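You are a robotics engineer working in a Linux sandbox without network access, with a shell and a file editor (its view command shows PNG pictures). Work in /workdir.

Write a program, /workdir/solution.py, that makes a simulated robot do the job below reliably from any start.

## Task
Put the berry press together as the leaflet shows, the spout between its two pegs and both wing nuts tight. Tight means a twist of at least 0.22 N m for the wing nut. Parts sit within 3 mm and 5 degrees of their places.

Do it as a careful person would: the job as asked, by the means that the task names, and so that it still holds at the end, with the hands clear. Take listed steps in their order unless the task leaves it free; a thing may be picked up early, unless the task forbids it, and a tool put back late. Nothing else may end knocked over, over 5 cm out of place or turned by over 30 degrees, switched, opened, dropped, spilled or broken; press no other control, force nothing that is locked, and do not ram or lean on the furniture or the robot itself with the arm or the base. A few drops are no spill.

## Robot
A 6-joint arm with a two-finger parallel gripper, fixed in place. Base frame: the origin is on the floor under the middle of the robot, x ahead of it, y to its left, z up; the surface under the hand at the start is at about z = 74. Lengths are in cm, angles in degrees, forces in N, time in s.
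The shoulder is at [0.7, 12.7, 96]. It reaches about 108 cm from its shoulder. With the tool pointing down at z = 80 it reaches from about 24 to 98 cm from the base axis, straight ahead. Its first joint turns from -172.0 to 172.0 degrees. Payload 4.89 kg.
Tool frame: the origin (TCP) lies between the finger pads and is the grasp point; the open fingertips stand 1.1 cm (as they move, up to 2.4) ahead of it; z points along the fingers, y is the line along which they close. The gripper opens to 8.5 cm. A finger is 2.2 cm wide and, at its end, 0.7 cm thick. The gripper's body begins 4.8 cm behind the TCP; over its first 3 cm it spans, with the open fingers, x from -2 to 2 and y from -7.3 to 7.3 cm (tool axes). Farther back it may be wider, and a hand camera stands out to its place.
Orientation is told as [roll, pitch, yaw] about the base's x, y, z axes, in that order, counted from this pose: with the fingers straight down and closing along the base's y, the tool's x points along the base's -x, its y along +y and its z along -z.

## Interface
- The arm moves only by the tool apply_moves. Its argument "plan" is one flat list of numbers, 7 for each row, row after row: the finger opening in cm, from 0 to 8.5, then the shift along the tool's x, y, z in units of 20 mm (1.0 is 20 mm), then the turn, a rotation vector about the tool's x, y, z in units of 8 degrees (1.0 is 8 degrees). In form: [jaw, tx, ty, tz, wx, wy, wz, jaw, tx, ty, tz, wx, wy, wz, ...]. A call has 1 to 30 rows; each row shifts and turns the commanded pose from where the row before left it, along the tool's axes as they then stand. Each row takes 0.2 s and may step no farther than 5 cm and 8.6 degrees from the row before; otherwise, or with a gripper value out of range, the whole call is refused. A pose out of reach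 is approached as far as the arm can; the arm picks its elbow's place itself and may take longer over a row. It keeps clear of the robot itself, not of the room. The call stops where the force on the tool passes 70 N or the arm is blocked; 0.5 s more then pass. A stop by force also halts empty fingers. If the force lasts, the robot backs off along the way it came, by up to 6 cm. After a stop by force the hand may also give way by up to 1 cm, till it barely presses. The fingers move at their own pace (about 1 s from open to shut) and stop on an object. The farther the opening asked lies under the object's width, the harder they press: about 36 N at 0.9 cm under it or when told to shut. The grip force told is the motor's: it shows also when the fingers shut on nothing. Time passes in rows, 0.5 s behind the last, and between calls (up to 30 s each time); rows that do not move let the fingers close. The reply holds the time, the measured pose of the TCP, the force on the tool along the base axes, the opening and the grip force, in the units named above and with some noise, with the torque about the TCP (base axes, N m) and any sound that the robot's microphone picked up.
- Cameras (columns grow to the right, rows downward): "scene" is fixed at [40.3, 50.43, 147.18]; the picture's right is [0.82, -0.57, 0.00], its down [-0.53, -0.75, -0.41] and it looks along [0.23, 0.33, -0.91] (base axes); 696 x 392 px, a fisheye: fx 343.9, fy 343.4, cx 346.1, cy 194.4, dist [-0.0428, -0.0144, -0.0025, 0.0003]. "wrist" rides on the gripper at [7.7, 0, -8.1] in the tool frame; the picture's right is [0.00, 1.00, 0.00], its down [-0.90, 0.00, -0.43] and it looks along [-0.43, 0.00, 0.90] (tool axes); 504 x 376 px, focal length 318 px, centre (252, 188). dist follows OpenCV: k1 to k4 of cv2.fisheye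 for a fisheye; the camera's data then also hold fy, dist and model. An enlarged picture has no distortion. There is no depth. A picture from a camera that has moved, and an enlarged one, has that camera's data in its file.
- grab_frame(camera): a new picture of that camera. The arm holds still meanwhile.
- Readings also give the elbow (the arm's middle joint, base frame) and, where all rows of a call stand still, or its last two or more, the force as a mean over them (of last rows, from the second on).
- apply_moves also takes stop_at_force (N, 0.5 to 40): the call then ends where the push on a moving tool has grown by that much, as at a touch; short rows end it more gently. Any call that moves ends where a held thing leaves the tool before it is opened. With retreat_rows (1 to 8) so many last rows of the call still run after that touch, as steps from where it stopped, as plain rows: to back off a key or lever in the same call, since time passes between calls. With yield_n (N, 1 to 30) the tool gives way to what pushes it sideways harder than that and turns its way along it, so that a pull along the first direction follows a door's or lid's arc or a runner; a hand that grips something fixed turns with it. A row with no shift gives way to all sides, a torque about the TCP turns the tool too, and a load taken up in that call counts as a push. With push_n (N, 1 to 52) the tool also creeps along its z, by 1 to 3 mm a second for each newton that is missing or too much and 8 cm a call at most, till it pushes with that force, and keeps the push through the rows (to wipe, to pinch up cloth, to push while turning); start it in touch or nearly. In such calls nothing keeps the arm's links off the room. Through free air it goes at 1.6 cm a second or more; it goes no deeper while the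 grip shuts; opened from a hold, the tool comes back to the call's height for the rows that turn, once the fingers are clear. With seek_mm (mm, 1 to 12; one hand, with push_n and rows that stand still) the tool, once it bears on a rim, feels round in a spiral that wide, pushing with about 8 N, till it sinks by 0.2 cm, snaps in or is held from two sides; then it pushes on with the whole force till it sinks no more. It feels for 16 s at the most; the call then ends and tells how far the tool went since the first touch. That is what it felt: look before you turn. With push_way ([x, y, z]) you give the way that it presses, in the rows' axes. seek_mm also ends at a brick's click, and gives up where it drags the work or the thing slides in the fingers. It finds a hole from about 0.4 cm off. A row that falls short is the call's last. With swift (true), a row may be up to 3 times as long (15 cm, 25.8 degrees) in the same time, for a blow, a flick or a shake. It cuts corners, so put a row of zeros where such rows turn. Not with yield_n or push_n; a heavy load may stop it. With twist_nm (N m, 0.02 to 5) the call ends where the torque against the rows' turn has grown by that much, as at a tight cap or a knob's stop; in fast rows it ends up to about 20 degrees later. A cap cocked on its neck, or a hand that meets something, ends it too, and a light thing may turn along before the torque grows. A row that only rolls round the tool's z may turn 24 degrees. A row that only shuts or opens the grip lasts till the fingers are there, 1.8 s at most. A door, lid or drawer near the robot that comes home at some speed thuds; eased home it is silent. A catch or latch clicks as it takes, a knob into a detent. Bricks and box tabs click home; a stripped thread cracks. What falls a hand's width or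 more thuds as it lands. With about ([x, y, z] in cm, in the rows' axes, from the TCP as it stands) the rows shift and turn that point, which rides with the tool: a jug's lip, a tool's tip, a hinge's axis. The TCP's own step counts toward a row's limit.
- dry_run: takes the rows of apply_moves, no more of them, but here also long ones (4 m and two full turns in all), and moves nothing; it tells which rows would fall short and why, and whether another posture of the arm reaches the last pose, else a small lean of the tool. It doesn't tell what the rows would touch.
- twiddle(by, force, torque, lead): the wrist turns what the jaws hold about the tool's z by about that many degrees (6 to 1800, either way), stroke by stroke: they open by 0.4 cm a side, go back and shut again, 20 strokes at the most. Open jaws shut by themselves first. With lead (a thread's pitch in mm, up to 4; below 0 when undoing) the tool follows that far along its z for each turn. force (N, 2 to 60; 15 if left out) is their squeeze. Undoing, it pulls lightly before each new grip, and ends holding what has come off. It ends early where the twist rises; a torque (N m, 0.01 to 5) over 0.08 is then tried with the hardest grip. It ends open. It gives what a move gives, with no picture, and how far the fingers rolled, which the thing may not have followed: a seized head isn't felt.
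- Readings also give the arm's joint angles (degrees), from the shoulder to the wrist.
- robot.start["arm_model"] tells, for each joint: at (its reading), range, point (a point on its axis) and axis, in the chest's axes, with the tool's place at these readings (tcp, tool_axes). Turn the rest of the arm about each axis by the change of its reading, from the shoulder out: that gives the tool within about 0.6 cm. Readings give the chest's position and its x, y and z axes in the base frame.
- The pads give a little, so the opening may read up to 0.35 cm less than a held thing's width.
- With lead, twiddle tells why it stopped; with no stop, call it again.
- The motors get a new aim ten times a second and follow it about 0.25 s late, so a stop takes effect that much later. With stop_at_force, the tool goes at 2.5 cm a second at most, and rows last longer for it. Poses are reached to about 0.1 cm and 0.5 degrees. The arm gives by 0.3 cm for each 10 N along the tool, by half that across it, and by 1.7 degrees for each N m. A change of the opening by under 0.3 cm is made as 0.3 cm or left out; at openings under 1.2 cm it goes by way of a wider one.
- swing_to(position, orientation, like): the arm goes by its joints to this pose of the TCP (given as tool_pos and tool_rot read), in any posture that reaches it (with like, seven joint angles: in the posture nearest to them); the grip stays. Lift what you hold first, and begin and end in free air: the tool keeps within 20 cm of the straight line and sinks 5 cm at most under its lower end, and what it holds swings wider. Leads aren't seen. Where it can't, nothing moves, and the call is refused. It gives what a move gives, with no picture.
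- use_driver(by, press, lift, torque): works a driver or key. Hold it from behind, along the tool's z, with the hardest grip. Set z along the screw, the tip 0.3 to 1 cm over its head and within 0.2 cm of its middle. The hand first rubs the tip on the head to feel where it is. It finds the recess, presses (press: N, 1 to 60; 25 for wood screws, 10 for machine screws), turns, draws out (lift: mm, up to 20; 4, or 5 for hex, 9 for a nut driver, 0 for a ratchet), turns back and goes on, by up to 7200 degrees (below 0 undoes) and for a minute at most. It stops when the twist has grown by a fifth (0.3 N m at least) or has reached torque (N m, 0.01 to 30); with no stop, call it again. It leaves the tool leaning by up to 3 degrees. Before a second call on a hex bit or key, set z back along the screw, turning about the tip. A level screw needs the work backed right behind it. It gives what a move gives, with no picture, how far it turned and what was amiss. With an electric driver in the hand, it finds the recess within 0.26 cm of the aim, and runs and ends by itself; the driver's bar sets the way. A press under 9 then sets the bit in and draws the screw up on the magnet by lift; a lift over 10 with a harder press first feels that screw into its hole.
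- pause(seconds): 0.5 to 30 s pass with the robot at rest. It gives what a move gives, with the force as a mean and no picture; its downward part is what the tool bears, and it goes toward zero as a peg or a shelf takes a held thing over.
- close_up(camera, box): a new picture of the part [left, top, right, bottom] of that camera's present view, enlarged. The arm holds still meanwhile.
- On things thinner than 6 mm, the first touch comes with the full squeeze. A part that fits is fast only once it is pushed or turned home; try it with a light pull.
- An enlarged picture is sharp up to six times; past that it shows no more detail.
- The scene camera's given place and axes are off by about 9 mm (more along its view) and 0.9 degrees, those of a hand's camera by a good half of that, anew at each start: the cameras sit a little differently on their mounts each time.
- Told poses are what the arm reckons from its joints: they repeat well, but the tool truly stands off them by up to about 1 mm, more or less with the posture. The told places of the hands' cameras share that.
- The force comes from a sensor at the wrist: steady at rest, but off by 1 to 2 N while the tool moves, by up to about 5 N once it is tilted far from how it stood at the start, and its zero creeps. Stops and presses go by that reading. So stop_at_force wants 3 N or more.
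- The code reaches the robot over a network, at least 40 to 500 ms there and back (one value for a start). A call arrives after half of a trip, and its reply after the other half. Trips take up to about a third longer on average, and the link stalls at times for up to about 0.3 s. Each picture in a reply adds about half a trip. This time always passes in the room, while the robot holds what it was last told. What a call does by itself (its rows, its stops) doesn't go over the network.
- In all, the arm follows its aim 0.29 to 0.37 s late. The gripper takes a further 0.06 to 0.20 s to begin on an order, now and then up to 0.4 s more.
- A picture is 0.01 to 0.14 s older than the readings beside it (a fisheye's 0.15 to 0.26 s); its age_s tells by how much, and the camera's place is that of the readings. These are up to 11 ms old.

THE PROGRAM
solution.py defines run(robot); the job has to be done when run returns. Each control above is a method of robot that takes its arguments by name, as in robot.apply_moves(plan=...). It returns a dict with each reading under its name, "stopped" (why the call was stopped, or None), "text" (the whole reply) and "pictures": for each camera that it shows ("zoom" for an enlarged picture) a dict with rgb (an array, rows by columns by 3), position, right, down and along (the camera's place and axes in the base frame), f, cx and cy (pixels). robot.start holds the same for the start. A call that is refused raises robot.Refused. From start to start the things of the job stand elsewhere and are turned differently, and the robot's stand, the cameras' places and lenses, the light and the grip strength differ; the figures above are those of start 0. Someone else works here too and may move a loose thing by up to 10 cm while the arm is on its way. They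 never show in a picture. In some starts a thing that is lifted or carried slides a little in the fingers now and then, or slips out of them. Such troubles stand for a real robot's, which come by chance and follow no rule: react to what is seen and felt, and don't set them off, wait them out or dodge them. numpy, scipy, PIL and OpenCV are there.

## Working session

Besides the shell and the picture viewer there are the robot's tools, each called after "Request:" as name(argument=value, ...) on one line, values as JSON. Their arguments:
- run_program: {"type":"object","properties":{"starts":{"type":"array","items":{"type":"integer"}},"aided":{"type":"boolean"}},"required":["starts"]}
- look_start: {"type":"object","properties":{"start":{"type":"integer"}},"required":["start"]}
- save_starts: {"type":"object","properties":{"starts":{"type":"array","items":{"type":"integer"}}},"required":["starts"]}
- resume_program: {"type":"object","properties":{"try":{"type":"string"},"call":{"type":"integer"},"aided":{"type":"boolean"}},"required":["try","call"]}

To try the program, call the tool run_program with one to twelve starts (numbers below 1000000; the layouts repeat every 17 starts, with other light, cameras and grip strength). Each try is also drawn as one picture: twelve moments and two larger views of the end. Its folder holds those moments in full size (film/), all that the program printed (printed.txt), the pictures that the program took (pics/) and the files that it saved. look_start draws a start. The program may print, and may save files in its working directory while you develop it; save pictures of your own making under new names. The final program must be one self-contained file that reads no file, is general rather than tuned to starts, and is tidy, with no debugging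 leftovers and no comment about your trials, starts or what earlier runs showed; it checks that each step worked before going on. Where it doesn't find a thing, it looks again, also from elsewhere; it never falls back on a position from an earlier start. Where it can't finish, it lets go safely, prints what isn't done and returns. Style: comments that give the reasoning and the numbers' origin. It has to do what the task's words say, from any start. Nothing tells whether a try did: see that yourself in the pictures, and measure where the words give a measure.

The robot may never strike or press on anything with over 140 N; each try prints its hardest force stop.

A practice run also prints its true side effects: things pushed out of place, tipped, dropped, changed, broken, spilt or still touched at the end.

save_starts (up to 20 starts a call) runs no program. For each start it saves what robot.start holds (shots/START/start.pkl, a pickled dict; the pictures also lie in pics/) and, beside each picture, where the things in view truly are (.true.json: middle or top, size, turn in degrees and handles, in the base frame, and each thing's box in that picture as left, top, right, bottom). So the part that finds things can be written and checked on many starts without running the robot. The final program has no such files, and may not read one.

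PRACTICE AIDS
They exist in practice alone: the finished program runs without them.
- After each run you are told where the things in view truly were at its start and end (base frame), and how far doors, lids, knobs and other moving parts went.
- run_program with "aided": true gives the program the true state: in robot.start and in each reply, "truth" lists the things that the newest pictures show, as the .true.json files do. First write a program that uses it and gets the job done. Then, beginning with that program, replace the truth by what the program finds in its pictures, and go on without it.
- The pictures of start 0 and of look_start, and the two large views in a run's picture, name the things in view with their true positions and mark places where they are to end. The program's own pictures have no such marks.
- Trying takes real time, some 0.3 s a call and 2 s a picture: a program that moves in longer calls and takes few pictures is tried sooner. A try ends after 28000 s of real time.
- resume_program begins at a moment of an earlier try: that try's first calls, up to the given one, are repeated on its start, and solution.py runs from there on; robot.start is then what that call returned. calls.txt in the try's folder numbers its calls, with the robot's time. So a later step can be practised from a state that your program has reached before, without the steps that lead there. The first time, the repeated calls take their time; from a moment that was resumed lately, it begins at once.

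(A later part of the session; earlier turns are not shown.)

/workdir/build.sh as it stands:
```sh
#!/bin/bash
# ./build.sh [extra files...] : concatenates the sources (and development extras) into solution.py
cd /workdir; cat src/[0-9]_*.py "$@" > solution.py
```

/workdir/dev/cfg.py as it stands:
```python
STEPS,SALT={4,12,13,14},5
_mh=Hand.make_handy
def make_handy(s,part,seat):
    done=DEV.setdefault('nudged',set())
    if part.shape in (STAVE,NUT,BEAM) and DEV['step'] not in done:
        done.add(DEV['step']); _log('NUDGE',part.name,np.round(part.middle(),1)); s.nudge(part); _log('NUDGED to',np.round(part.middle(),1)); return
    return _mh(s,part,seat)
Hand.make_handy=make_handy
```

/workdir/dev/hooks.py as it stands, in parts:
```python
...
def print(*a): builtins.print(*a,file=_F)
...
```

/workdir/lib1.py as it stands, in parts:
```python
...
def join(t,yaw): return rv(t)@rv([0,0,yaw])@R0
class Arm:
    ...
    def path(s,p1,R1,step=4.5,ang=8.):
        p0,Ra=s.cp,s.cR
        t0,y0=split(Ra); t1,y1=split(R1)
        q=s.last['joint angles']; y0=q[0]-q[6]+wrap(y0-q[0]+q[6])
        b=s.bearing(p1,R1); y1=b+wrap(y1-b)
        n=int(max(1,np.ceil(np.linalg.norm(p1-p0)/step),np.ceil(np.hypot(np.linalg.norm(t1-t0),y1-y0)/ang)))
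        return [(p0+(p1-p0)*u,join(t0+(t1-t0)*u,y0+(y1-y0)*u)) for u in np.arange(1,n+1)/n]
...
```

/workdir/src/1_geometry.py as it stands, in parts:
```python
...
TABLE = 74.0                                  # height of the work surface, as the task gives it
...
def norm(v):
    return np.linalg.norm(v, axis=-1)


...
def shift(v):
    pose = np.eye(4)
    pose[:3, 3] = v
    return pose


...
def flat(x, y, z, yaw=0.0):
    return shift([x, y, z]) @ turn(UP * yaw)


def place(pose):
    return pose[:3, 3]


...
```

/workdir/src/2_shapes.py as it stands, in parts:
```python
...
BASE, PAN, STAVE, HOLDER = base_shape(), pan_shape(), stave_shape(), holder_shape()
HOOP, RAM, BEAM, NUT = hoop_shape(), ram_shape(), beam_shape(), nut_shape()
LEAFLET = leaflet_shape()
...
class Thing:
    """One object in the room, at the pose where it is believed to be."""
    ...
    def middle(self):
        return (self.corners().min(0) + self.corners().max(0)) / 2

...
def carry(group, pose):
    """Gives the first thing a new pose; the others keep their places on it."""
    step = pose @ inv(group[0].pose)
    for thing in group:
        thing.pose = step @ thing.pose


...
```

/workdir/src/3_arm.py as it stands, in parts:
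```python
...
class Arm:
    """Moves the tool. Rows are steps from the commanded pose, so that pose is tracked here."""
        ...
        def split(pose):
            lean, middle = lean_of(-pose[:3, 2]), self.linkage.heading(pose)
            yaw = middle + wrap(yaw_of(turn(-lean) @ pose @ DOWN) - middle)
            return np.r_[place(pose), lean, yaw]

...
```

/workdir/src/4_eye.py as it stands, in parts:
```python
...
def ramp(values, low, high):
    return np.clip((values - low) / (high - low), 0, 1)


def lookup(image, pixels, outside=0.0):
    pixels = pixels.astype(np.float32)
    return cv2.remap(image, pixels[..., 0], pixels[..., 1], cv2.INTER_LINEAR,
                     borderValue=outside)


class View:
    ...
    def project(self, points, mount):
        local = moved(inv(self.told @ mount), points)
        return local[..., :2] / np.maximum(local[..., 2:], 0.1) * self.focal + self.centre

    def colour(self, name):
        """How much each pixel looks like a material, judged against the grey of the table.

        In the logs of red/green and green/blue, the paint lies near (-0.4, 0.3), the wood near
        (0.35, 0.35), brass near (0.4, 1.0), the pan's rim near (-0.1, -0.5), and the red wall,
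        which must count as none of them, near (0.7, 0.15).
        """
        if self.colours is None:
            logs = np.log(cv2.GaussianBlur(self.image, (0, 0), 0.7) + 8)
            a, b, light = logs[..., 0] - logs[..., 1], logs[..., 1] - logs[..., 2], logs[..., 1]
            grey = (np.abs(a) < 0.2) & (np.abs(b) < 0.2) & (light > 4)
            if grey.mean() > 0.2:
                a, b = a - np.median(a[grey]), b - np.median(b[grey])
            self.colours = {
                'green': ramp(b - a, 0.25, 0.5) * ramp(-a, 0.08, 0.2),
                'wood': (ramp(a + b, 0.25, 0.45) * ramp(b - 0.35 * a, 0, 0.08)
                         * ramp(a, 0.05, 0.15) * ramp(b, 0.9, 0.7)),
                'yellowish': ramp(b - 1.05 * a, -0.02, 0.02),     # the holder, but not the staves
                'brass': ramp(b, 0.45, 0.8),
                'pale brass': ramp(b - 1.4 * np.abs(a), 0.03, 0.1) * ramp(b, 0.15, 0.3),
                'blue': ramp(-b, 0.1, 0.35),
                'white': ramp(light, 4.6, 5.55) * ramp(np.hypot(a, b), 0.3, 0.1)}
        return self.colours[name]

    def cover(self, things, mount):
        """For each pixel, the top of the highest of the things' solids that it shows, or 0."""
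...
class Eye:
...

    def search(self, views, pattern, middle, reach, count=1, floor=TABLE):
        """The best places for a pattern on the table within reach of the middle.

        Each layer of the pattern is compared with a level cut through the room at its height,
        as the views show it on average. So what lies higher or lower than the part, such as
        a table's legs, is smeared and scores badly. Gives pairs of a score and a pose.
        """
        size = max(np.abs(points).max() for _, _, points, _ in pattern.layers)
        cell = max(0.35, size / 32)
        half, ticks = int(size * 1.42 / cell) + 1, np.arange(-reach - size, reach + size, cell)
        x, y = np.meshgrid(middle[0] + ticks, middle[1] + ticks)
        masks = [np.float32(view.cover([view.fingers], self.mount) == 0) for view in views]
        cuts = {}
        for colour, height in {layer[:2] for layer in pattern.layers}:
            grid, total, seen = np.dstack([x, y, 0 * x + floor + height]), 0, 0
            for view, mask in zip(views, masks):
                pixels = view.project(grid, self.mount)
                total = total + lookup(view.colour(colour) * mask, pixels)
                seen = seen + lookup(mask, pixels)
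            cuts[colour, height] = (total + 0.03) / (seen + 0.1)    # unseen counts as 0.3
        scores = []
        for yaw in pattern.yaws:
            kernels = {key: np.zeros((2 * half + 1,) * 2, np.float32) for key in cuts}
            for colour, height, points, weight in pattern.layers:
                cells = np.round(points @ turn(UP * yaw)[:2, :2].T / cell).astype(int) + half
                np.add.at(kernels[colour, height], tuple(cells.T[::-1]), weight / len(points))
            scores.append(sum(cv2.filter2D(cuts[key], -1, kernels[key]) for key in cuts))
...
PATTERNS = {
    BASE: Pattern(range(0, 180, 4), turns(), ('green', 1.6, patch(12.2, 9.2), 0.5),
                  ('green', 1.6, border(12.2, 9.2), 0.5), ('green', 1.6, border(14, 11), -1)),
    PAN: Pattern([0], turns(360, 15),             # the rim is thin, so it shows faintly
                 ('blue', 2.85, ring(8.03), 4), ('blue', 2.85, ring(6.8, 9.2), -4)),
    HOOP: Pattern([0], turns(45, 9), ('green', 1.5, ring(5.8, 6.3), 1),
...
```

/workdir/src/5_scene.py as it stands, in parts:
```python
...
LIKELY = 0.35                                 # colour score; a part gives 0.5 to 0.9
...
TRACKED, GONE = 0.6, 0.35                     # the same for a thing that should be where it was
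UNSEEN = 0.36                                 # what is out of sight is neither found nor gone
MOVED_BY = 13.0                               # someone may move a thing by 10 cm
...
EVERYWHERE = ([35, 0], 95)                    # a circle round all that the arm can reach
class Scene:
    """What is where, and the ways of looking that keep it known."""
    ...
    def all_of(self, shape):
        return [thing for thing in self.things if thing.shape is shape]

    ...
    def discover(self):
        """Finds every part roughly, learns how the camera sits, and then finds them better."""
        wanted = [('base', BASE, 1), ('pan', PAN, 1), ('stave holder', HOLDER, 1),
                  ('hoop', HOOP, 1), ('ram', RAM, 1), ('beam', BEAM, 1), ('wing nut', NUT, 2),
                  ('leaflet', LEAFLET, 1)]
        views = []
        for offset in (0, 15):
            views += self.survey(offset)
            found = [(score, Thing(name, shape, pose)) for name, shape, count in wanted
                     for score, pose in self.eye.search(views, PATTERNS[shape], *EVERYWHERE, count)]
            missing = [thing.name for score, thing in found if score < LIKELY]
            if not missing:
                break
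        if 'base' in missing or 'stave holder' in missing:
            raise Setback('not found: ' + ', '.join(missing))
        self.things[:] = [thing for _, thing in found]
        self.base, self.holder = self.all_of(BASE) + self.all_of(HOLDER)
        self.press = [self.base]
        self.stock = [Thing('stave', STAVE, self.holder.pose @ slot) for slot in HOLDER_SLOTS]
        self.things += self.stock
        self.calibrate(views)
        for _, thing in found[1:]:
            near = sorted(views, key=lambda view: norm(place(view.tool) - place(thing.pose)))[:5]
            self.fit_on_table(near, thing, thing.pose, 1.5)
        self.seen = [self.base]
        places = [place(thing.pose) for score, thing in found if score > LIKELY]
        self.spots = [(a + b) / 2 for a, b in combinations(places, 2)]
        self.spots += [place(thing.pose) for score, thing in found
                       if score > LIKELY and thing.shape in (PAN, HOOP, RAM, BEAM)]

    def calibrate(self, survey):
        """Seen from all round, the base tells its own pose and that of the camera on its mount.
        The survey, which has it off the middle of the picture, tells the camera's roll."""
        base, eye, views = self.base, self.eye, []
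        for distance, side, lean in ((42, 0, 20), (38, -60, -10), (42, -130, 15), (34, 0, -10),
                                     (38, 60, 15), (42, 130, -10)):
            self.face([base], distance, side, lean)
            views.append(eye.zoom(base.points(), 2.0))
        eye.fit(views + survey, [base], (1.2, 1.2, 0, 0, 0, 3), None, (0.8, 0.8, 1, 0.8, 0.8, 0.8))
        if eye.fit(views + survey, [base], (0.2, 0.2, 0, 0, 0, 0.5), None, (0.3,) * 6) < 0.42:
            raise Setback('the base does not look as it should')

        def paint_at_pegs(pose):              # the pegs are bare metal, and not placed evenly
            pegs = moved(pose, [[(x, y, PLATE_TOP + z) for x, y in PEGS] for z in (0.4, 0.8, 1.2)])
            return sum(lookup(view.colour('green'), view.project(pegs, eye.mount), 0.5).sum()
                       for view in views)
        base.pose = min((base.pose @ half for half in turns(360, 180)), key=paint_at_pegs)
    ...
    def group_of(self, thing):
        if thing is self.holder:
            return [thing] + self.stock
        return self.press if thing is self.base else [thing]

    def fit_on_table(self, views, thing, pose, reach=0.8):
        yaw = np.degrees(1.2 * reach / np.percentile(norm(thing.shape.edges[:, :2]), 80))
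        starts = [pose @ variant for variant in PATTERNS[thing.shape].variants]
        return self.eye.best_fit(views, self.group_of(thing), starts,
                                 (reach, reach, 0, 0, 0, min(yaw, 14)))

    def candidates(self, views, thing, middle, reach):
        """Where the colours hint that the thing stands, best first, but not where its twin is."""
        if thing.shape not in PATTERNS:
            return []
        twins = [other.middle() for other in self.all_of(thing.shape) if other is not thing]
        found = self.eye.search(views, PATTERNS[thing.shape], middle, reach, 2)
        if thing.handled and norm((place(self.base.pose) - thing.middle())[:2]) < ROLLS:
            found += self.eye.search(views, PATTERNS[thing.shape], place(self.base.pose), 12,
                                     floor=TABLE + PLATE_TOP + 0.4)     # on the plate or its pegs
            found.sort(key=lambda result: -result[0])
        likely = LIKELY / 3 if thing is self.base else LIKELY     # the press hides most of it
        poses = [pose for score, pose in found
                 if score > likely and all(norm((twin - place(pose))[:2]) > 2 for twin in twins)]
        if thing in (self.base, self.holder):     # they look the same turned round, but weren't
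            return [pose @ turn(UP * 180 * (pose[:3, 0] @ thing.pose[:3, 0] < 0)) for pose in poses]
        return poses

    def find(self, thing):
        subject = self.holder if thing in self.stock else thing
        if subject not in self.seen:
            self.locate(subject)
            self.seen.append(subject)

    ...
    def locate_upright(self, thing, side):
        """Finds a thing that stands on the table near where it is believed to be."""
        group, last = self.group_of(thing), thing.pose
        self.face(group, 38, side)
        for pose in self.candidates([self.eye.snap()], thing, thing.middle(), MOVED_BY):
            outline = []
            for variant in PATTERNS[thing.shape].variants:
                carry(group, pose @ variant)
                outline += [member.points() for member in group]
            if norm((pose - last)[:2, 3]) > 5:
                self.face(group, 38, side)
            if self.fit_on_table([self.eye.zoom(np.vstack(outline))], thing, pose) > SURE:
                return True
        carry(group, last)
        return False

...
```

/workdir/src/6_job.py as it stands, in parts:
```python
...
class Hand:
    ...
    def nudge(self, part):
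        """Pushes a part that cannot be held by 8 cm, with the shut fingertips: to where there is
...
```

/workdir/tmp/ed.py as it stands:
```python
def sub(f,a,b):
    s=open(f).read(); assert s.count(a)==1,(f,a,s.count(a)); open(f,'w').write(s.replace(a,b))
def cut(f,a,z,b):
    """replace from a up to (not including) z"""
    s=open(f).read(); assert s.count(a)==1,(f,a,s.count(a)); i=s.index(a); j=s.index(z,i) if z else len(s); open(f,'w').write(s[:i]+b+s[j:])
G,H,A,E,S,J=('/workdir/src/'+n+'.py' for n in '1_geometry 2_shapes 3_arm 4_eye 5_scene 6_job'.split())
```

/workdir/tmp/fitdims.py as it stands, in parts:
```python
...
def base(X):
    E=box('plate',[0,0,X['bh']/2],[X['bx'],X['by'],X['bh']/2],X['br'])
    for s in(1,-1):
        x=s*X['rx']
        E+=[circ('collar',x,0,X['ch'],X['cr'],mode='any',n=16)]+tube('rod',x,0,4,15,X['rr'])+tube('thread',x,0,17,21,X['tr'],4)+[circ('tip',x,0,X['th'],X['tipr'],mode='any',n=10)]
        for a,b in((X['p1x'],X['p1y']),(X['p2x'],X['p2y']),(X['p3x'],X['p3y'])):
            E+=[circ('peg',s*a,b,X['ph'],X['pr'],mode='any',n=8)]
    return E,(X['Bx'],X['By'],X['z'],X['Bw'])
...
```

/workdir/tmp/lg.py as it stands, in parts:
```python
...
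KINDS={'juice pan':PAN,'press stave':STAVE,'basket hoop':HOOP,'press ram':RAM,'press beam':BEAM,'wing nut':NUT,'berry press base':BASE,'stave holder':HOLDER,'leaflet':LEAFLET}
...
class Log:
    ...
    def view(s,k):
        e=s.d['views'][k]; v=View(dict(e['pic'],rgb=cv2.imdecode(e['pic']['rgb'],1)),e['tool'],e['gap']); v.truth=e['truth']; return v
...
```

View /workdir/tmp/m.png

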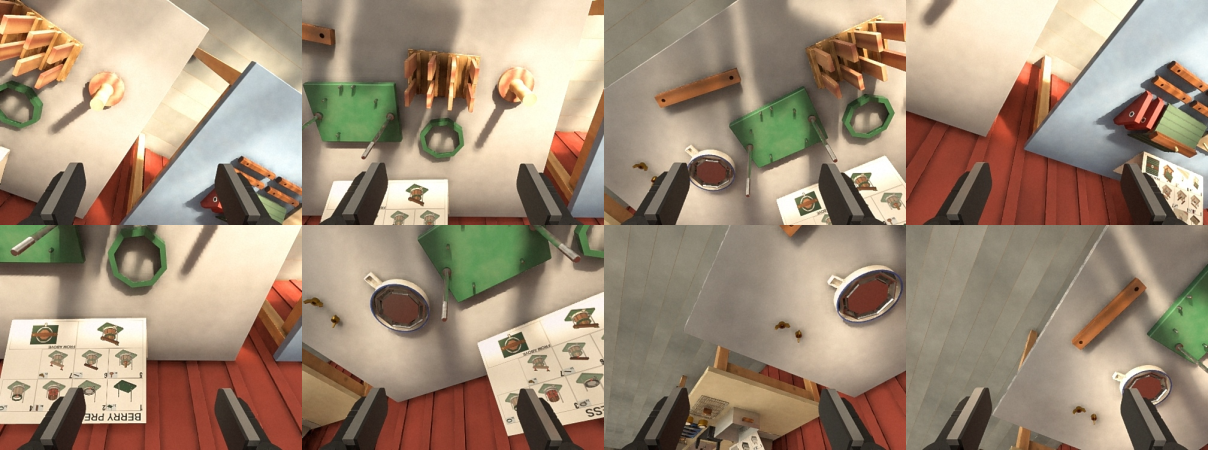

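```bash
cd /workdir/tmp; cat > sv_pack.py <<'E'
# packs the first 18 views + truth of every full debug run, one per start number
import glob,pickle,os
os.makedirs('sv',exist_ok=True)
for f in sorted(glob.glob('/workdir/runs/*/truth0.pkl'),reverse=True):
    dn=f[:-11]; k=dn.split('start')[1]
    if os.path.exists(f'sv/{k}.pkl') or not os.path.exists(dn+'/log.pkl'): continue
    d=pickle.load(open(dn+'/log.pkl','rb'))
    if 'v17]   base' not in open(dn+'/dev.txt').read() if os.path.exists(dn+'/dev.txt') else True: continue
    pickle.dump(dict(views=d['views'][:18],start=d['start'],mount=d['fits'][0]['mount'],truth=pickle.load(open(f,'rb'))),open(f'sv/{k}.pkl','wb'))
print(len(os.listdir('sv')))
E
python3 sv_pack.py; cat > sv.py <<'E'
from lg import *
from multiprocessing import Pool
def pose_of(t):
    S=KINDS[t['name']]; P=flat(*t['centre'][:2],t['foot_top_z'][0],t['yaw'])
    if S is PAN: P=P@shift([0,1.8,0])
    if S is LEAFLET: P=P@shift([0,-9.65,0])
    return P
def load(f):
    L=Log.__new__(Log); L.d=pickle.load(open(f,'rb')); r=type('R',(),{})(); r.start=L.d['start']; L.arm=Arm(r,[]); L.scene=Scene(L.arm); L.eye=L.scene.eye
    return L,[L.view(k) for k in range(12)]
def one(f):
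    L,V=load(f); out={}
    for name,S in KINDS.items():
        if S is STAVE: continue
        T=[place(pose_of(t)) for t in L.d['truth'] if t['name']==name]
        C=L.eye.search(V,PATTERNS[S],*EVERYWHERE,4)
        tr=[max([s for s,p in C if norm((place(p)-t)[:2])<5] or [-1]) for t in T]; fa=[s for s,p in C if all(norm((place(p)-t)[:2])>=5 for t in T)]
        if T: out[name]=(min(tr),max(fa))
    return f[3:-4],out
if __name__=='__main__':
    with Pool(2) as P: R=P.map(one,sorted(glob.glob('sv/*.pkl')))
    for name in R[0][1]:
        v=sorted((o[name][0]-o[name][1],k,*o[name]) for k,o in R if name in o)
        print(name,'median true %.2f'%np.median([x[2] for x in v]),' '.join(f'{k}:{t:.2f}/{f:.2f}' for _,k,t,f in v[:6]))
E
export OMP_NUM_THREADS=1 OPENBLAS_NUM_THREADS=1; time python3 sv.py
```

```text
52
juice pan median true 1.04 111:0.30/0.15 128:0.31/0.15 14:0.35/0.15 9:0.50/0.16 116:0.51/0.15 3:0.54/0.15
basket hoop median true 0.84 15:0.67/0.19 110:0.74/0.22 108:0.72/0.18 125:0.74/0.20 48:0.74/0.17 126:0.74/0.17
press ram median true 0.82 129:-1.00/0.44 34:0.62/0.43 8:0.69/0.43 109:0.71/0.44 24:0.70/0.43 103:0.75/0.47
press beam median true 0.90 15:0.78/0.58 13:0.71/0.48 2:0.87/0.58 106:0.82/0.53 33:0.83/0.53 6:0.89/0.57
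wing nut median true 0.56 115:0.35/0.24 119:0.39/0.24 129:0.49/0.33 5:0.40/0.23 107:0.40/0.22 108:0.43/0.24
berry press base median true 0.83 13:0.71/0.19 24:0.76/0.21 12:0.77/0.21 16:0.79/0.23 33:0.79/0.22 15:0.78/0.21
stave holder median true 0.73 34:0.62/0.34 8:0.63/0.34 13:0.63/0.33 11:0.72/0.41 108:0.65/0.33 24:0.67/0.35
leaflet median true 0.76 120:0.64/0.48 1:0.68/0.48 103:0.68/0.47 122:0.61/0.36 129:0.69/0.42 8:0.66/0.40
real	2m46.389s
user	4m43.857s
sys	0m12.256s
```

Request:
save_starts(starts=[129,130,131,132,133,134,135,136,137,138,139,140,141,142,143,144,145,146,147,148])

```text
shots/129: start.pkl, pics/000_scene.true.json, pics/000_wrist.true.json
shots/130: start.pkl, pics/000_scene.true.json, pics/000_wrist.true.json
shots/131: start.pkl, pics/000_scene.true.json, pics/000_wrist.true.json
shots/132: start.pkl, pics/000_scene.true.json, pics/000_wrist.true.json
shots/133: start.pkl, pics/000_scene.true.json, pics/000_wrist.true.json
shots/134: start.pkl, pics/000_scene.true.json, pics/000_wrist.true.json
shots/135: start.pkl, pics/000_scene.true.json, pics/000_wrist.true.json
shots/136: start.pkl, pics/000_scene.true.json, pics/000_wrist.true.json
shots/137: start.pkl, pics/000_scene.true.json, pics/000_wrist.true.json
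shots/138: start.pkl, pics/000_scene.true.json, pics/000_wrist.true.json
shots/139: start.pkl, pics/000_scene.true.json, pics/000_wrist.true.json
shots/140: start.pkl, pics/000_scene.true.json, pics/000_wrist.true.json
shots/141: start.pkl, pics/000_scene.true.json, pics/000_wrist.true.json
shots/142: start.pkl, pics/000_scene.true.json, pics/000_wrist.true.json
shots/143: start.pkl, pics/000_scene.true.json, pics/000_wrist.true.json
shots/144: start.pkl, pics/000_scene.true.json, pics/000_wrist.true.json
shots/145: start.pkl, pics/000_scene.true.json, pics/000_wrist.true.json
shots/146: start.pkl, pics/000_scene.true.json, pics/000_wrist.true.json
shots/147: start.pkl, pics/000_scene.true.json, pics/000_wrist.true.json
shots/148: start.pkl, pics/000_scene.true.json, pics/000_wrist.true.json
```

Request:
save_starts(starts=[149,150,151,152,153,154,155,156,157,158,159,160,161,162,163,164,165,166,167,168])

```text
shots/149: start.pkl, pics/000_scene.true.json, pics/000_wrist.true.json
shots/150: start.pkl, pics/000_scene.true.json, pics/000_wrist.true.json
shots/151: start.pkl, pics/000_scene.true.json, pics/000_wrist.true.json
shots/152: start.pkl, pics/000_scene.true.json, pics/000_wrist.true.json
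shots/153: start.pkl, pics/000_scene.true.json, pics/000_wrist.true.json
shots/154: start.pkl, pics/000_scene.true.json, pics/000_wrist.true.json
shots/155: start.pkl, pics/000_scene.true.json, pics/000_wrist.true.json
shots/156: start.pkl, pics/000_scene.true.json, pics/000_wrist.true.json
shots/157: start.pkl, pics/000_scene.true.json, pics/000_wrist.true.json
shots/158: start.pkl, pics/000_scene.true.json, pics/000_wrist.true.json
shots/159: start.pkl, pics/000_scene.true.json, pics/000_wrist.true.json
shots/160: start.pkl, pics/000_scene.true.json, pics/000_wrist.true.json
shots/161: start.pkl, pics/000_scene.true.json, pics/000_wrist.true.json
shots/162: start.pkl, pics/000_scene.true.json, pics/000_wrist.true.json
shots/163: start.pkl, pics/000_scene.true.json, pics/000_wrist.true.json
shots/164: start.pkl, pics/000_scene.true.json, pics/000_wrist.true.json
shots/165: start.pkl, pics/000_scene.true.json, pics/000_wrist.true.json
shots/166: start.pkl, pics/000_scene.true.json, pics/000_wrist.true.json
shots/167: start.pkl, pics/000_scene.true.json, pics/000_wrist.true.json
shots/168: start.pkl, pics/000_scene.true.json, pics/000_wrist.true.json
```

Request:
save_starts(starts=[169,170,171,172,173,174,175,176,177,178,179,180,181,182,183,184,185,186,187,188])

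```text
shots/169: start.pkl, pics/000_scene.true.json, pics/000_wrist.true.json
shots/170: start.pkl, pics/000_scene.true.json, pics/000_wrist.true.json
shots/171: start.pkl, pics/000_scene.true.json, pics/000_wrist.true.json
shots/172: start.pkl, pics/000_scene.true.json, pics/000_wrist.true.json
shots/173: start.pkl, pics/000_scene.true.json, pics/000_wrist.true.json
shots/174: start.pkl, pics/000_scene.true.json, pics/000_wrist.true.json
shots/175: start.pkl, pics/000_scene.true.json, pics/000_wrist.true.json
shots/176: start.pkl, pics/000_scene.true.json, pics/000_wrist.true.json
shots/177: start.pkl, pics/000_scene.true.json, pics/000_wrist.true.json
shots/178: start.pkl, pics/000_scene.true.json, pics/000_wrist.true.json
shots/179: start.pkl, pics/000_scene.true.json, pics/000_wrist.true.json
shots/180: start.pkl, pics/000_scene.true.json, pics/000_wrist.true.json
shots/181: start.pkl, pics/000_scene.true.json, pics/000_wrist.true.json
shots/182: start.pkl, pics/000_scene.true.json, pics/000_wrist.true.json
shots/183: start.pkl, pics/000_scene.true.json, pics/000_wrist.true.json
shots/184: start.pkl, pics/000_scene.true.json, pics/000_wrist.true.json
shots/185: start.pkl, pics/000_scene.true.json, pics/000_wrist.true.json
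shots/186: start.pkl, pics/000_scene.true.json, pics/000_wrist.true.json
shots/187: start.pkl, pics/000_scene.true.json, pics/000_wrist.true.json
shots/188: start.pkl, pics/000_scene.true.json, pics/000_wrist.true.json
```

Request:
save_starts(starts=[189,190,191,192,193,194,195,196,197,198,199,200,201,202,203,204,205,206,207,208])

```text
shots/189: start.pkl, pics/000_scene.true.json, pics/000_wrist.true.json
shots/190: start.pkl, pics/000_scene.true.json, pics/000_wrist.true.json
shots/191: start.pkl, pics/000_scene.true.json, pics/000_wrist.true.json
shots/192: start.pkl, pics/000_scene.true.json, pics/000_wrist.true.json
shots/193: start.pkl, pics/000_scene.true.json, pics/000_wrist.true.json
shots/194: start.pkl, pics/000_scene.true.json, pics/000_wrist.true.json
shots/195: start.pkl, pics/000_scene.true.json, pics/000_wrist.true.json
shots/196: start.pkl, pics/000_scene.true.json, pics/000_wrist.true.json
shots/197: start.pkl, pics/000_scene.true.json, pics/000_wrist.true.json
shots/198: start.pkl, pics/000_scene.true.json, pics/000_wrist.true.json
shots/199: start.pkl, pics/000_scene.true.json, pics/000_wrist.true.json
shots/200: start.pkl, pics/000_scene.true.json, pics/000_wrist.true.json
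shots/201: start.pkl, pics/000_scene.true.json, pics/000_wrist.true.json
shots/202: start.pkl, pics/000_scene.true.json, pics/000_wrist.true.json
shots/203: start.pkl, pics/000_scene.true.json, pics/000_wrist.true.json
shots/204: start.pkl, pics/000_scene.true.json, pics/000_wrist.true.json
shots/205: start.pkl, pics/000_scene.true.json, pics/000_wrist.true.json
shots/206: start.pkl, pics/000_scene.true.json, pics/000_wrist.true.json
shots/207: start.pkl, pics/000_scene.true.json, pics/000_wrist.true.json
shots/208: start.pkl, pics/000_scene.true.json, pics/000_wrist.true.json
```

```bash
cd /workdir/tmp; python3 - <<'E'
import cv2,numpy as np
I=[]
for k in range(129,209):
    im=cv2.resize(cv2.imread(f'../shots/{k}/pics/000_wrist.png'),(160,120),interpolation=cv2.INTER_AREA)
    cv2.putText(im,str(k),(2,14),0,.5,(0,0,0),3); cv2.putText(im,str(k),(2,14),0,.5,(0,255,255),1); I.append(im)
cv2.imwrite('m.png',np.vstack([np.hstack(I[k:k+10]) for k in range(0,80,10)]))
E
```

```text
(no output)
```

View /workdir/tmp/m.png

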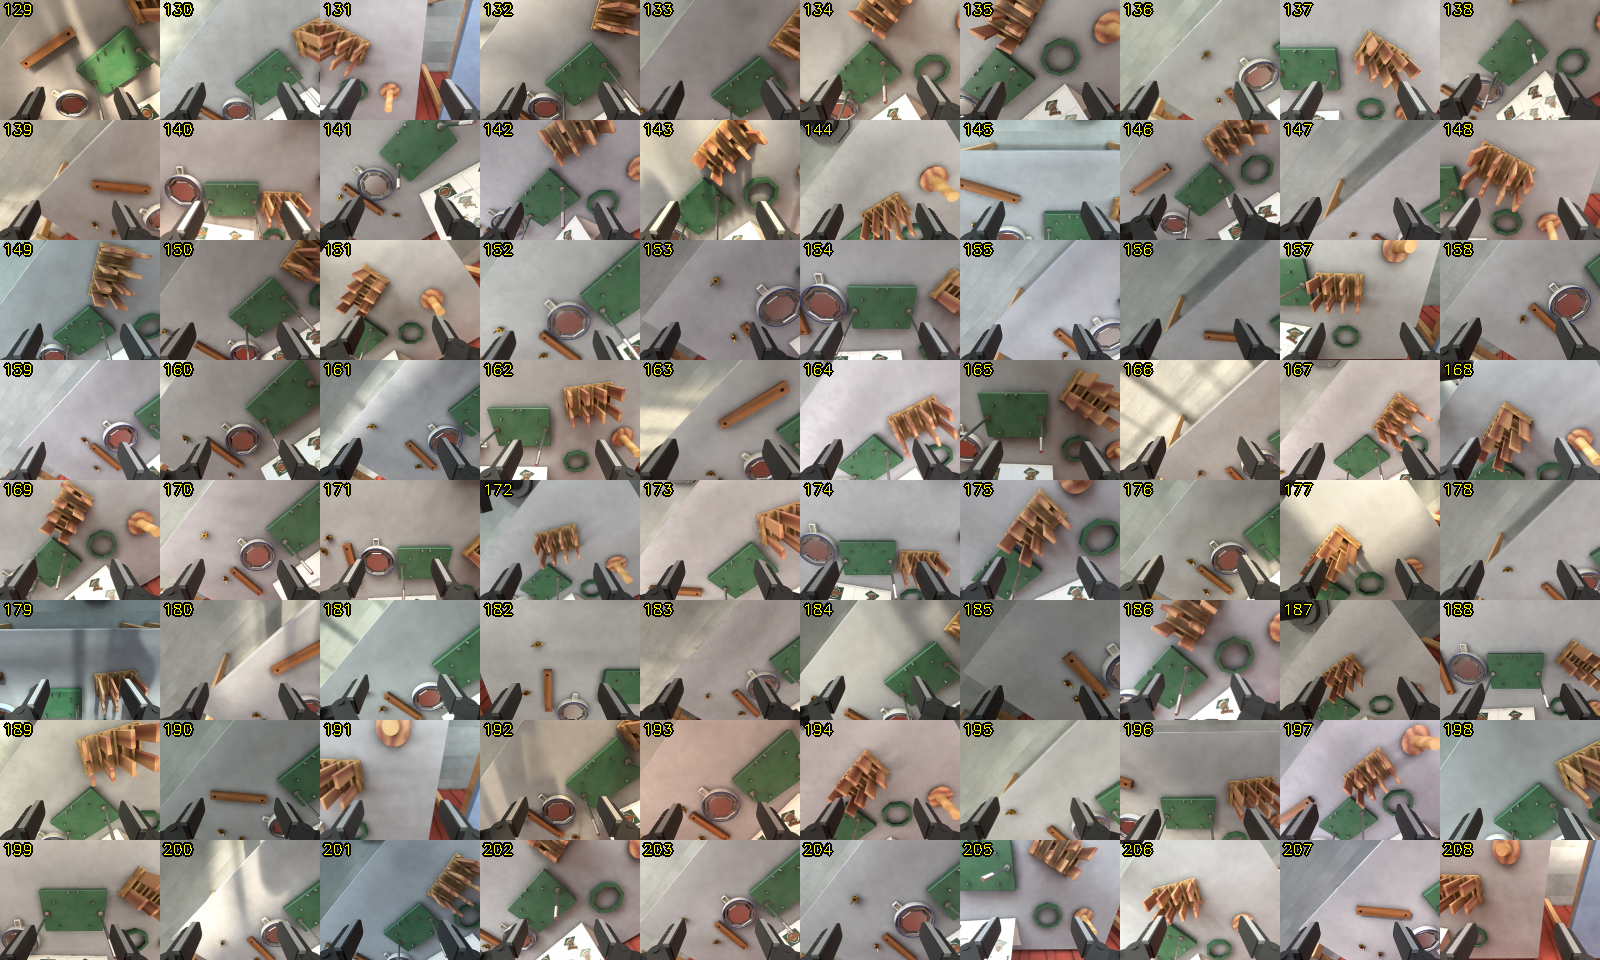

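```bash
cd /workdir/tmp; sed -n 164,228p ../src/4_eye.py; grep -n "^COLOURS" -A2 ../src/4_eye.py; cat > d3.py <<'E'
from sv import *
L,V=load('sv/129.pkl'); m=L.d['mount']
T=[Thing(t['name'],KINDS[t['name']],pose_of(t)) for t in L.d['truth']]
for k in (0,1):
    v=V[k]; im=cv2.GaussianBlur(v.image,(0,0),.7); lg=np.log(im+8); a=lg[...,0]-lg[...,1]; b=lg[...,1]-lg[...,2]
    grey=(abs(a)<.2)&(abs(b)<.2)&(lg[...,1]>4); print('grey',np.median(a[grey]).round(2),np.median(b[grey]).round(2))
    M=np.uint8(v.cover([t for t in T if t.shape is RAM],m)>0); ins=cv2.erode(M,np.ones((3,3)))>0; out=(cv2.dilate(M,np.ones((25,25)))-cv2.dilate(M,np.ones((7,7))))>0
    for n,s in (('ram',ins),('round',out)): print(n,*[f'{q}{np.percentile(x[s],[5,25,50,75,95])}' for q,x in (('R',im[...,0].round()),('a',a),('b',b))],v.colour('wood')[s].mean().round(2))
E
python3 d3.py; cd ..; grep -h -E "v17\]   fit[0-7] " runs/08[13]_*/dev.txt | sed -E 's/.*fit[0-9] (.*) ([01]\.[0-9]+) by.*/\1 \2/' | sort | awk '{k=$1; if(n[k]++<6) s[k]=s[k]" "$NF} END{for(k in s) print k,s[k]}'
```

```text
    def search_freely(self, views, thing, middle, reach):
        """Poses, best first, in which the thing fills most of its colour in all the views.

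        Many poses begin at points on which the views agree, and each climbs by random steps.
        """
        outlines = [Outline(view, thing, self.things, self.mount) for view in views]
        others, random, count = self.arm.obstacles([thing]), self.random, 160
        ticks, seeds = np.arange(-reach, reach, min(1.2, reach / 16)), []
        x, y = np.meshgrid(middle[0] + ticks, middle[1] + ticks)
        for height in np.arange(0.5, ROD_TOP, 0.9):
            grid = np.dstack([x, y, 0 * x + TABLE + height])
            votes = sum(outline.votes(grid, 0.7)[0] for outline in outlines).ravel()
            seeds += [(votes[k] - 0.03 * height, *grid.reshape(-1, 3)[k])
                      for k in np.argsort(-votes)[:count]]
        seeds = np.array(sorted(seeds, reverse=True))[:, 1:]
        room = others.distance(seeds)         # it rests on something, so some of it is near that
        seeds = seeds[(room > 0) & (room < 4)][:count]
        if len(seeds) < count:
            return []

        body = filling(thing.shape, random)
        centre = body.mean(0)
        body = body - centre
        levers = np.sqrt(body.var(0).sum() - body.var(0))

        def rate(axes, centres, slack):
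            clouds = body @ axes.swapaxes(1, 2) + centres[:, None]
            lift = UP * np.maximum(TABLE - clouds[..., 2].min(1), 0)[:, None]
            marks = [outline.votes(clouds + lift[:, None], slack) for outline in outlines]
            return sum(votes.mean(1) * size for votes, size in marks), centres + lift

        axes = Rotation.random(count, random).as_matrix()
        axes[::3] = Rotation.from_rotvec(np.outer(random.uniform(0, 7, count), UP)).as_matrix()[::3]
        centres = seeds - (axes @ body[random.integers(len(body), size=count), :, None])[..., 0]
        for slack in levers.max() * np.geomspace(0.3, 0.02, 40):
            steps = random.normal(size=(count, 12, 6)) * np.geomspace(0.1, 3, 12)[:, None] * slack
            steps[:, 0] = 0
            turned = Rotation.from_rotvec(steps[..., 3:].reshape(-1, 3) / levers).as_matrix()
            axes = np.repeat(axes, 12, 0) @ turned
            scores, centres = rate(axes, (centres[:, None] + steps[..., :3]).reshape(-1, 3), slack)
            best = scores.reshape(count, 12).argmax(1) + 12 * np.arange(count)
            axes, centres, scores = axes[best], centres[best], scores[best]

        found = []
        for k in np.argsort(-scores):
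            guess = Thing(thing.name, thing.shape, shift(centres[k] - axes[k] @ centre))
            guess.pose[:3, :3] = axes[k]
            if (scores[k] > max(0, 0.6 * scores.max()) and -1 < guess.distance(others) < 1.5
                    and all(norm(guess.corners()[:, None] - other.corners()).min(1).max() > 0.8
                            for other in found)):
                found.append(guess)
        return [guess.pose for guess in found]

    def showing(self, views, thing):
        """The share of the thing's surface in sight that has its colour, in the worst view."""
        points, shares = moved(thing.pose, filling(thing.shape, self.random, 200)), [1.0]
        others = [solid for other in self.things if other is not thing for solid in other.planes()]
        for view in views:
            eye, pixels = place(view.told @ self.mount), view.project(points[None], self.mount)
            marks = lookup(view.colour(COLOURS[thing.shape]), pixels, -1.0)[0]
            hidden = Solids(others + view.fingers.planes()).hide(points, eye, 0)
            marks = marks[(marks >= 0) & ~hidden]
            if len(marks) > 20:
                shares.append(np.mean(marks > 0.2))
        return min(shares)
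365:COLOURS = {BASE: 'green', HOOP: 'green', PAN: 'blue', NUT: 'brass',
366-           STAVE: 'wood', HOLDER: 'wood', RAM: 'wood', BEAM: 'wood'}
367-
grey 0.07 0.13
ram R[229. 250. 253. 254. 255.] a[-0.    0.01  0.12  0.29  0.47] b[0.06 0.22 0.3  0.35 0.41] 0.32
round R[125. 241. 253. 254. 255.] a[0.03 0.04 0.08 0.1  0.19] b[0.11 0.12 0.13 0.14 0.16] 0.0
grey 0.09 0.13
ram R[132. 235. 252. 254. 255.] a[-0.    0.02  0.19  0.38  0.51] b[0.09 0.23 0.32 0.38 0.57] 0.42
round R[103.75 239.   253.   254.   255.  ] a[0.   0.01 0.06 0.1  0.19] b[0.1  0.1  0.13 0.14 0.16] 0.0
pan  0.57 0.59 0.60 0.61 0.62 0.62
beam  0.82 0.83 0.83 0.84 0.85 0.85
wing  0.35 0.56 0.58 0.59 0.59 0.60
leaflet  0.24 0.67 0.69 0.73 0.74 0.74
ram  0.63 0.65 0.65 0.67 0.67 0.67
hoop  0.81 0.83 0.84 0.84 0.84 0.85
stave  0.69 0.74 0.76 0.77 0.78 0.78
```

```bash
cd /workdir/tmp; cat > e94.py <<'E'
from ed import *
sub(E,'''        which must count as none of them, near (0.7, 0.15).
''','''        which must count as none of them, near (0.7, 0.15). In the sun the red burns out, and
        wood is then only more yellow than the sunlit table.
''')
sub(E,'''            self.colours = {
''','''            glare = ramp(logs[..., 0], 5.49, 5.55)
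            sunny = b[(glare > 0) & (b < 0.15)]
            glare *= ramp(b - (np.percentile(sunny, 70) if len(sunny) else 0), 0.05, 0.11)
            self.colours = {
''')
sub(E,'''                'wood': (ramp(a + b, 0.25, 0.45) * ramp(b - 0.35 * a, 0, 0.08)
                         * ramp(a, 0.05, 0.15) * ramp(b, 0.9, 0.7)),
''','''                'wood': np.maximum(ramp(a + b, 0.25, 0.45) * ramp(b - 0.35 * a, 0, 0.08)
                                   * ramp(a, 0.05, 0.15), glare) * ramp(b, 0.9, 0.7),
''')
sub(E,'''    def search(self, views, pattern, middle, reach, count=1, floor=TABLE):
        """The best places for a pattern on the table within reach of the middle.
''','''    def search(self, views, pattern, middle, reach, count=1, floor=TABLE, known=()):
        """The best places for a pattern within reach of the middle, apart from the known things.
''')
sub(E,'''        cuts = {}
        for colour''','''        strange = [cv2.erode(np.float32(view.cover(known, self.mount) == 0), None) for view in views]
        cuts = {}
        for colour''')
sub(E,'''            for view, mask in zip(views, masks):
                pixels = view.project(grid, self.mount)
                total = total + lookup(view.colour(colour) * mask, pixels)
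''','''            for view, mask, free in zip(views, masks, rests):
                pixels = view.project(grid, self.mount)
                total = total + lookup(view.colour(colour) * mask * free, pixels)
''')
sub(E,"strange = [","rests = [")
sub(E,"view, mask, free in","view, mask, rest in"); sub(E,"* mask * free,","* mask * rest,")
sub(S,'''        for _, thing in found[1:]:
            near = sorted(views, key=lambda view: norm(place(view.tool) - place(thing.pose)))[:5]
            self.fit_on_table(near, thing, thing.pose, 1.5)
        self.seen = [self.base]
        places = [place(thing.pose) for score, thing in found if score > LIKELY]
        self.spots = [(a + b) / 2 for a, b in combinations(places, 2)]
        self.spots += [place(thing.pose) for score, thing in found
                       if score > LIKELY and thing.shape in (PAN, HOOP, RAM, BEAM)]
''','''        self.seen = [self.base]
        sure = [self.base] + [thing for _, thing in found[1:] if self.confirm(views, thing)]
        self.spots = [place(a.pose + b.pose) / 2 for a, b in combinations(sure, 2)]
        self.spots += [place(thing.pose) for thing in sure if thing.shape in (PAN, HOOP, RAM, BEAM)]

    def confirm(self, survey, thing):
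        """Fits a thing's edges where its colours put it. If they don't bear that out, the next
        best places are tried, and then close looks. Tells whether it was found."""
        def fitted(pose):
            near = sorted(survey, key=lambda view: norm(place(view.tool - pose)))[:5]
            return self.fit_on_table(near, thing, pose, 1.5), thing.pose

        results = [fitted(thing.pose)]
        if results[0][0] < AFAR:
            results += map(fitted, self.candidates(survey, thing, *EVERYWHERE))
        support, pose = max(results, key=lambda result: result[0])
        carry(self.group_of(thing), pose if support > AFAR else results[0][1])
        if support < AFAR and thing.shape is not LEAFLET:     # that is only to be kept clear of
            with suppress(Setback):
                self.find(thing)
        return support > AFAR or thing in self.seen
''')
sub(S,'''UNSEEN = 0.36 ''','''AFAR = 0.5                                    # the same in the survey, where things look small
UNSEEN = 0.36 ''')
sub(S,'''        found = self.eye.search(views, PATTERNS[thing.shape], middle, reach, 2)
''','''        alike = [self.holder] + self.stock if thing.shape in (RAM, BEAM) else []
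        found = self.eye.search(views, PATTERNS[thing.shape], middle, reach, 2 + len(twins),
                                known=alike)
''')
sub(S,'''        likely = LIKELY / 3 if thing is self.base else LIKELY     # the press hides most of it
''','''        likely = LIKELY / (3 if thing is self.base else 1.6)      # the press hides most of the base
''')
sub(S,'''thing, thing.middle(), MOVED_BY):
''','''thing, thing.middle(), MOVED_BY) + [last]:
''')
E
python3 e94.py; awk 'length>100' ../src/*.py; cat > sv2.py <<'E'
from sv import *
def one(f):
    L,V=load(f); sc=L.scene; out=[]
    def survey(o=0):
        if o: out.append('2ND')
        return [] if o else V
    sc.survey=survey
    def cal(v): L.eye.mount=L.d['mount']; sc.fit_on_table(V,sc.base,sc.base.pose,1.5)
    sc.calibrate=cal; sc.find=lambda t:out.append('FIND '+t.name); ft=sc.fit_on_table; sup={}
    def fot(v,t,*a): r=ft(v,t,*a); sup.setdefault(t,[]).append(round(float(r),2)); return r
    sc.fit_on_table=fot
    sc.discover()
    for t in L.d['truth']:
        S=KINDS[t['name']]
        if S in (STAVE,BASE): continue
        e,th=min(((norm((place(th.pose)-place(pose_of(t)))[:2]),th) for th in sc.all_of(S)),key=lambda x:x[0])
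        if e>1 or len(sup[th])>1: out.append(f'{th.name} err {e:.1f} {sup[th]}')
    return f[3:-4],out
if __name__=='__main__':
    with Pool(2) as P:
        for k,o in P.imap(one,[f'sv/{k}.pkl' for k in sys.argv[1:]] or sorted(glob.glob('sv/*.pkl'))):
            if o: print(k,o,flush=True)
E
export OMP_NUM_THREADS=1 OPENBLAS_NUM_THREADS=1; time timeout 570 python3 sv2.py
```

```text
1 ['wing nut err 0.2 [0.35, 0.58, 0.4]']multiprocessing.pool.RemoteTraceback: 
"""
Traceback (most recent call last):
  File "/workdir/tmp/sv2.py", line 14, in one
    S=KINDS[t['name']]
      ~~~~~^^^^^^^^^^^
KeyError: 'short log'
"""

The above exception was the direct cause of the following exception:

Traceback (most recent call last):
  File "/workdir/tmp/sv2.py", line 21, in <module>
    for k,o in P.imap(one,[f'sv/{k}.pkl' for k in sys.argv[1:]] or sorted(glob.glob('sv/*.pkl'))):
               ~~~~~~^^^^^^^^^^^^^^^^^^^^^^^^^^^^^^^^^^^^^^^^^^^^^^^^^^^^^^^^^^^^^^^^^^^^^^^^^^^^
KeyError: 'short log'

real	0m59.326s
user	1m48.924s
sys	0m2.198s
```

```bash
cd /workdir/tmp; sed -i "s/S=KINDS\[t\['name'\]\]/S=KINDS.get(t['name'],BASE)/" sv2.py; export OMP_NUM_THREADS=1 OPENBLAS_NUM_THREADS=1; time timeout 570 python3 sv2.py 2>&1 | tail
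```

```text
1 ['wing nut err 0.2 [0.35, 0.58, 0.4]']
108 ['wing nut err 0.0 [0.36, 0.62, 0.36]']
111 ['2ND', 'leaflet err 1.4 [0.23, 0.23, 0.03]']
128 ['2ND']
14 ['2ND']
2 ['wing nut err 0.2 [0.45, 0.71, 0.36]']
real	6m59.930s
user	12m52.343s
sys	0m11.607s
```

```bash
cd /workdir && mkdir -p bak/087 && cp src/*.py bak/087/ && ./build.sh dev/hooks.py && python3 tmp/smoke.py | tail -3; awk 'length>100' src/*.py
```

```text
smoke ok 5446
```

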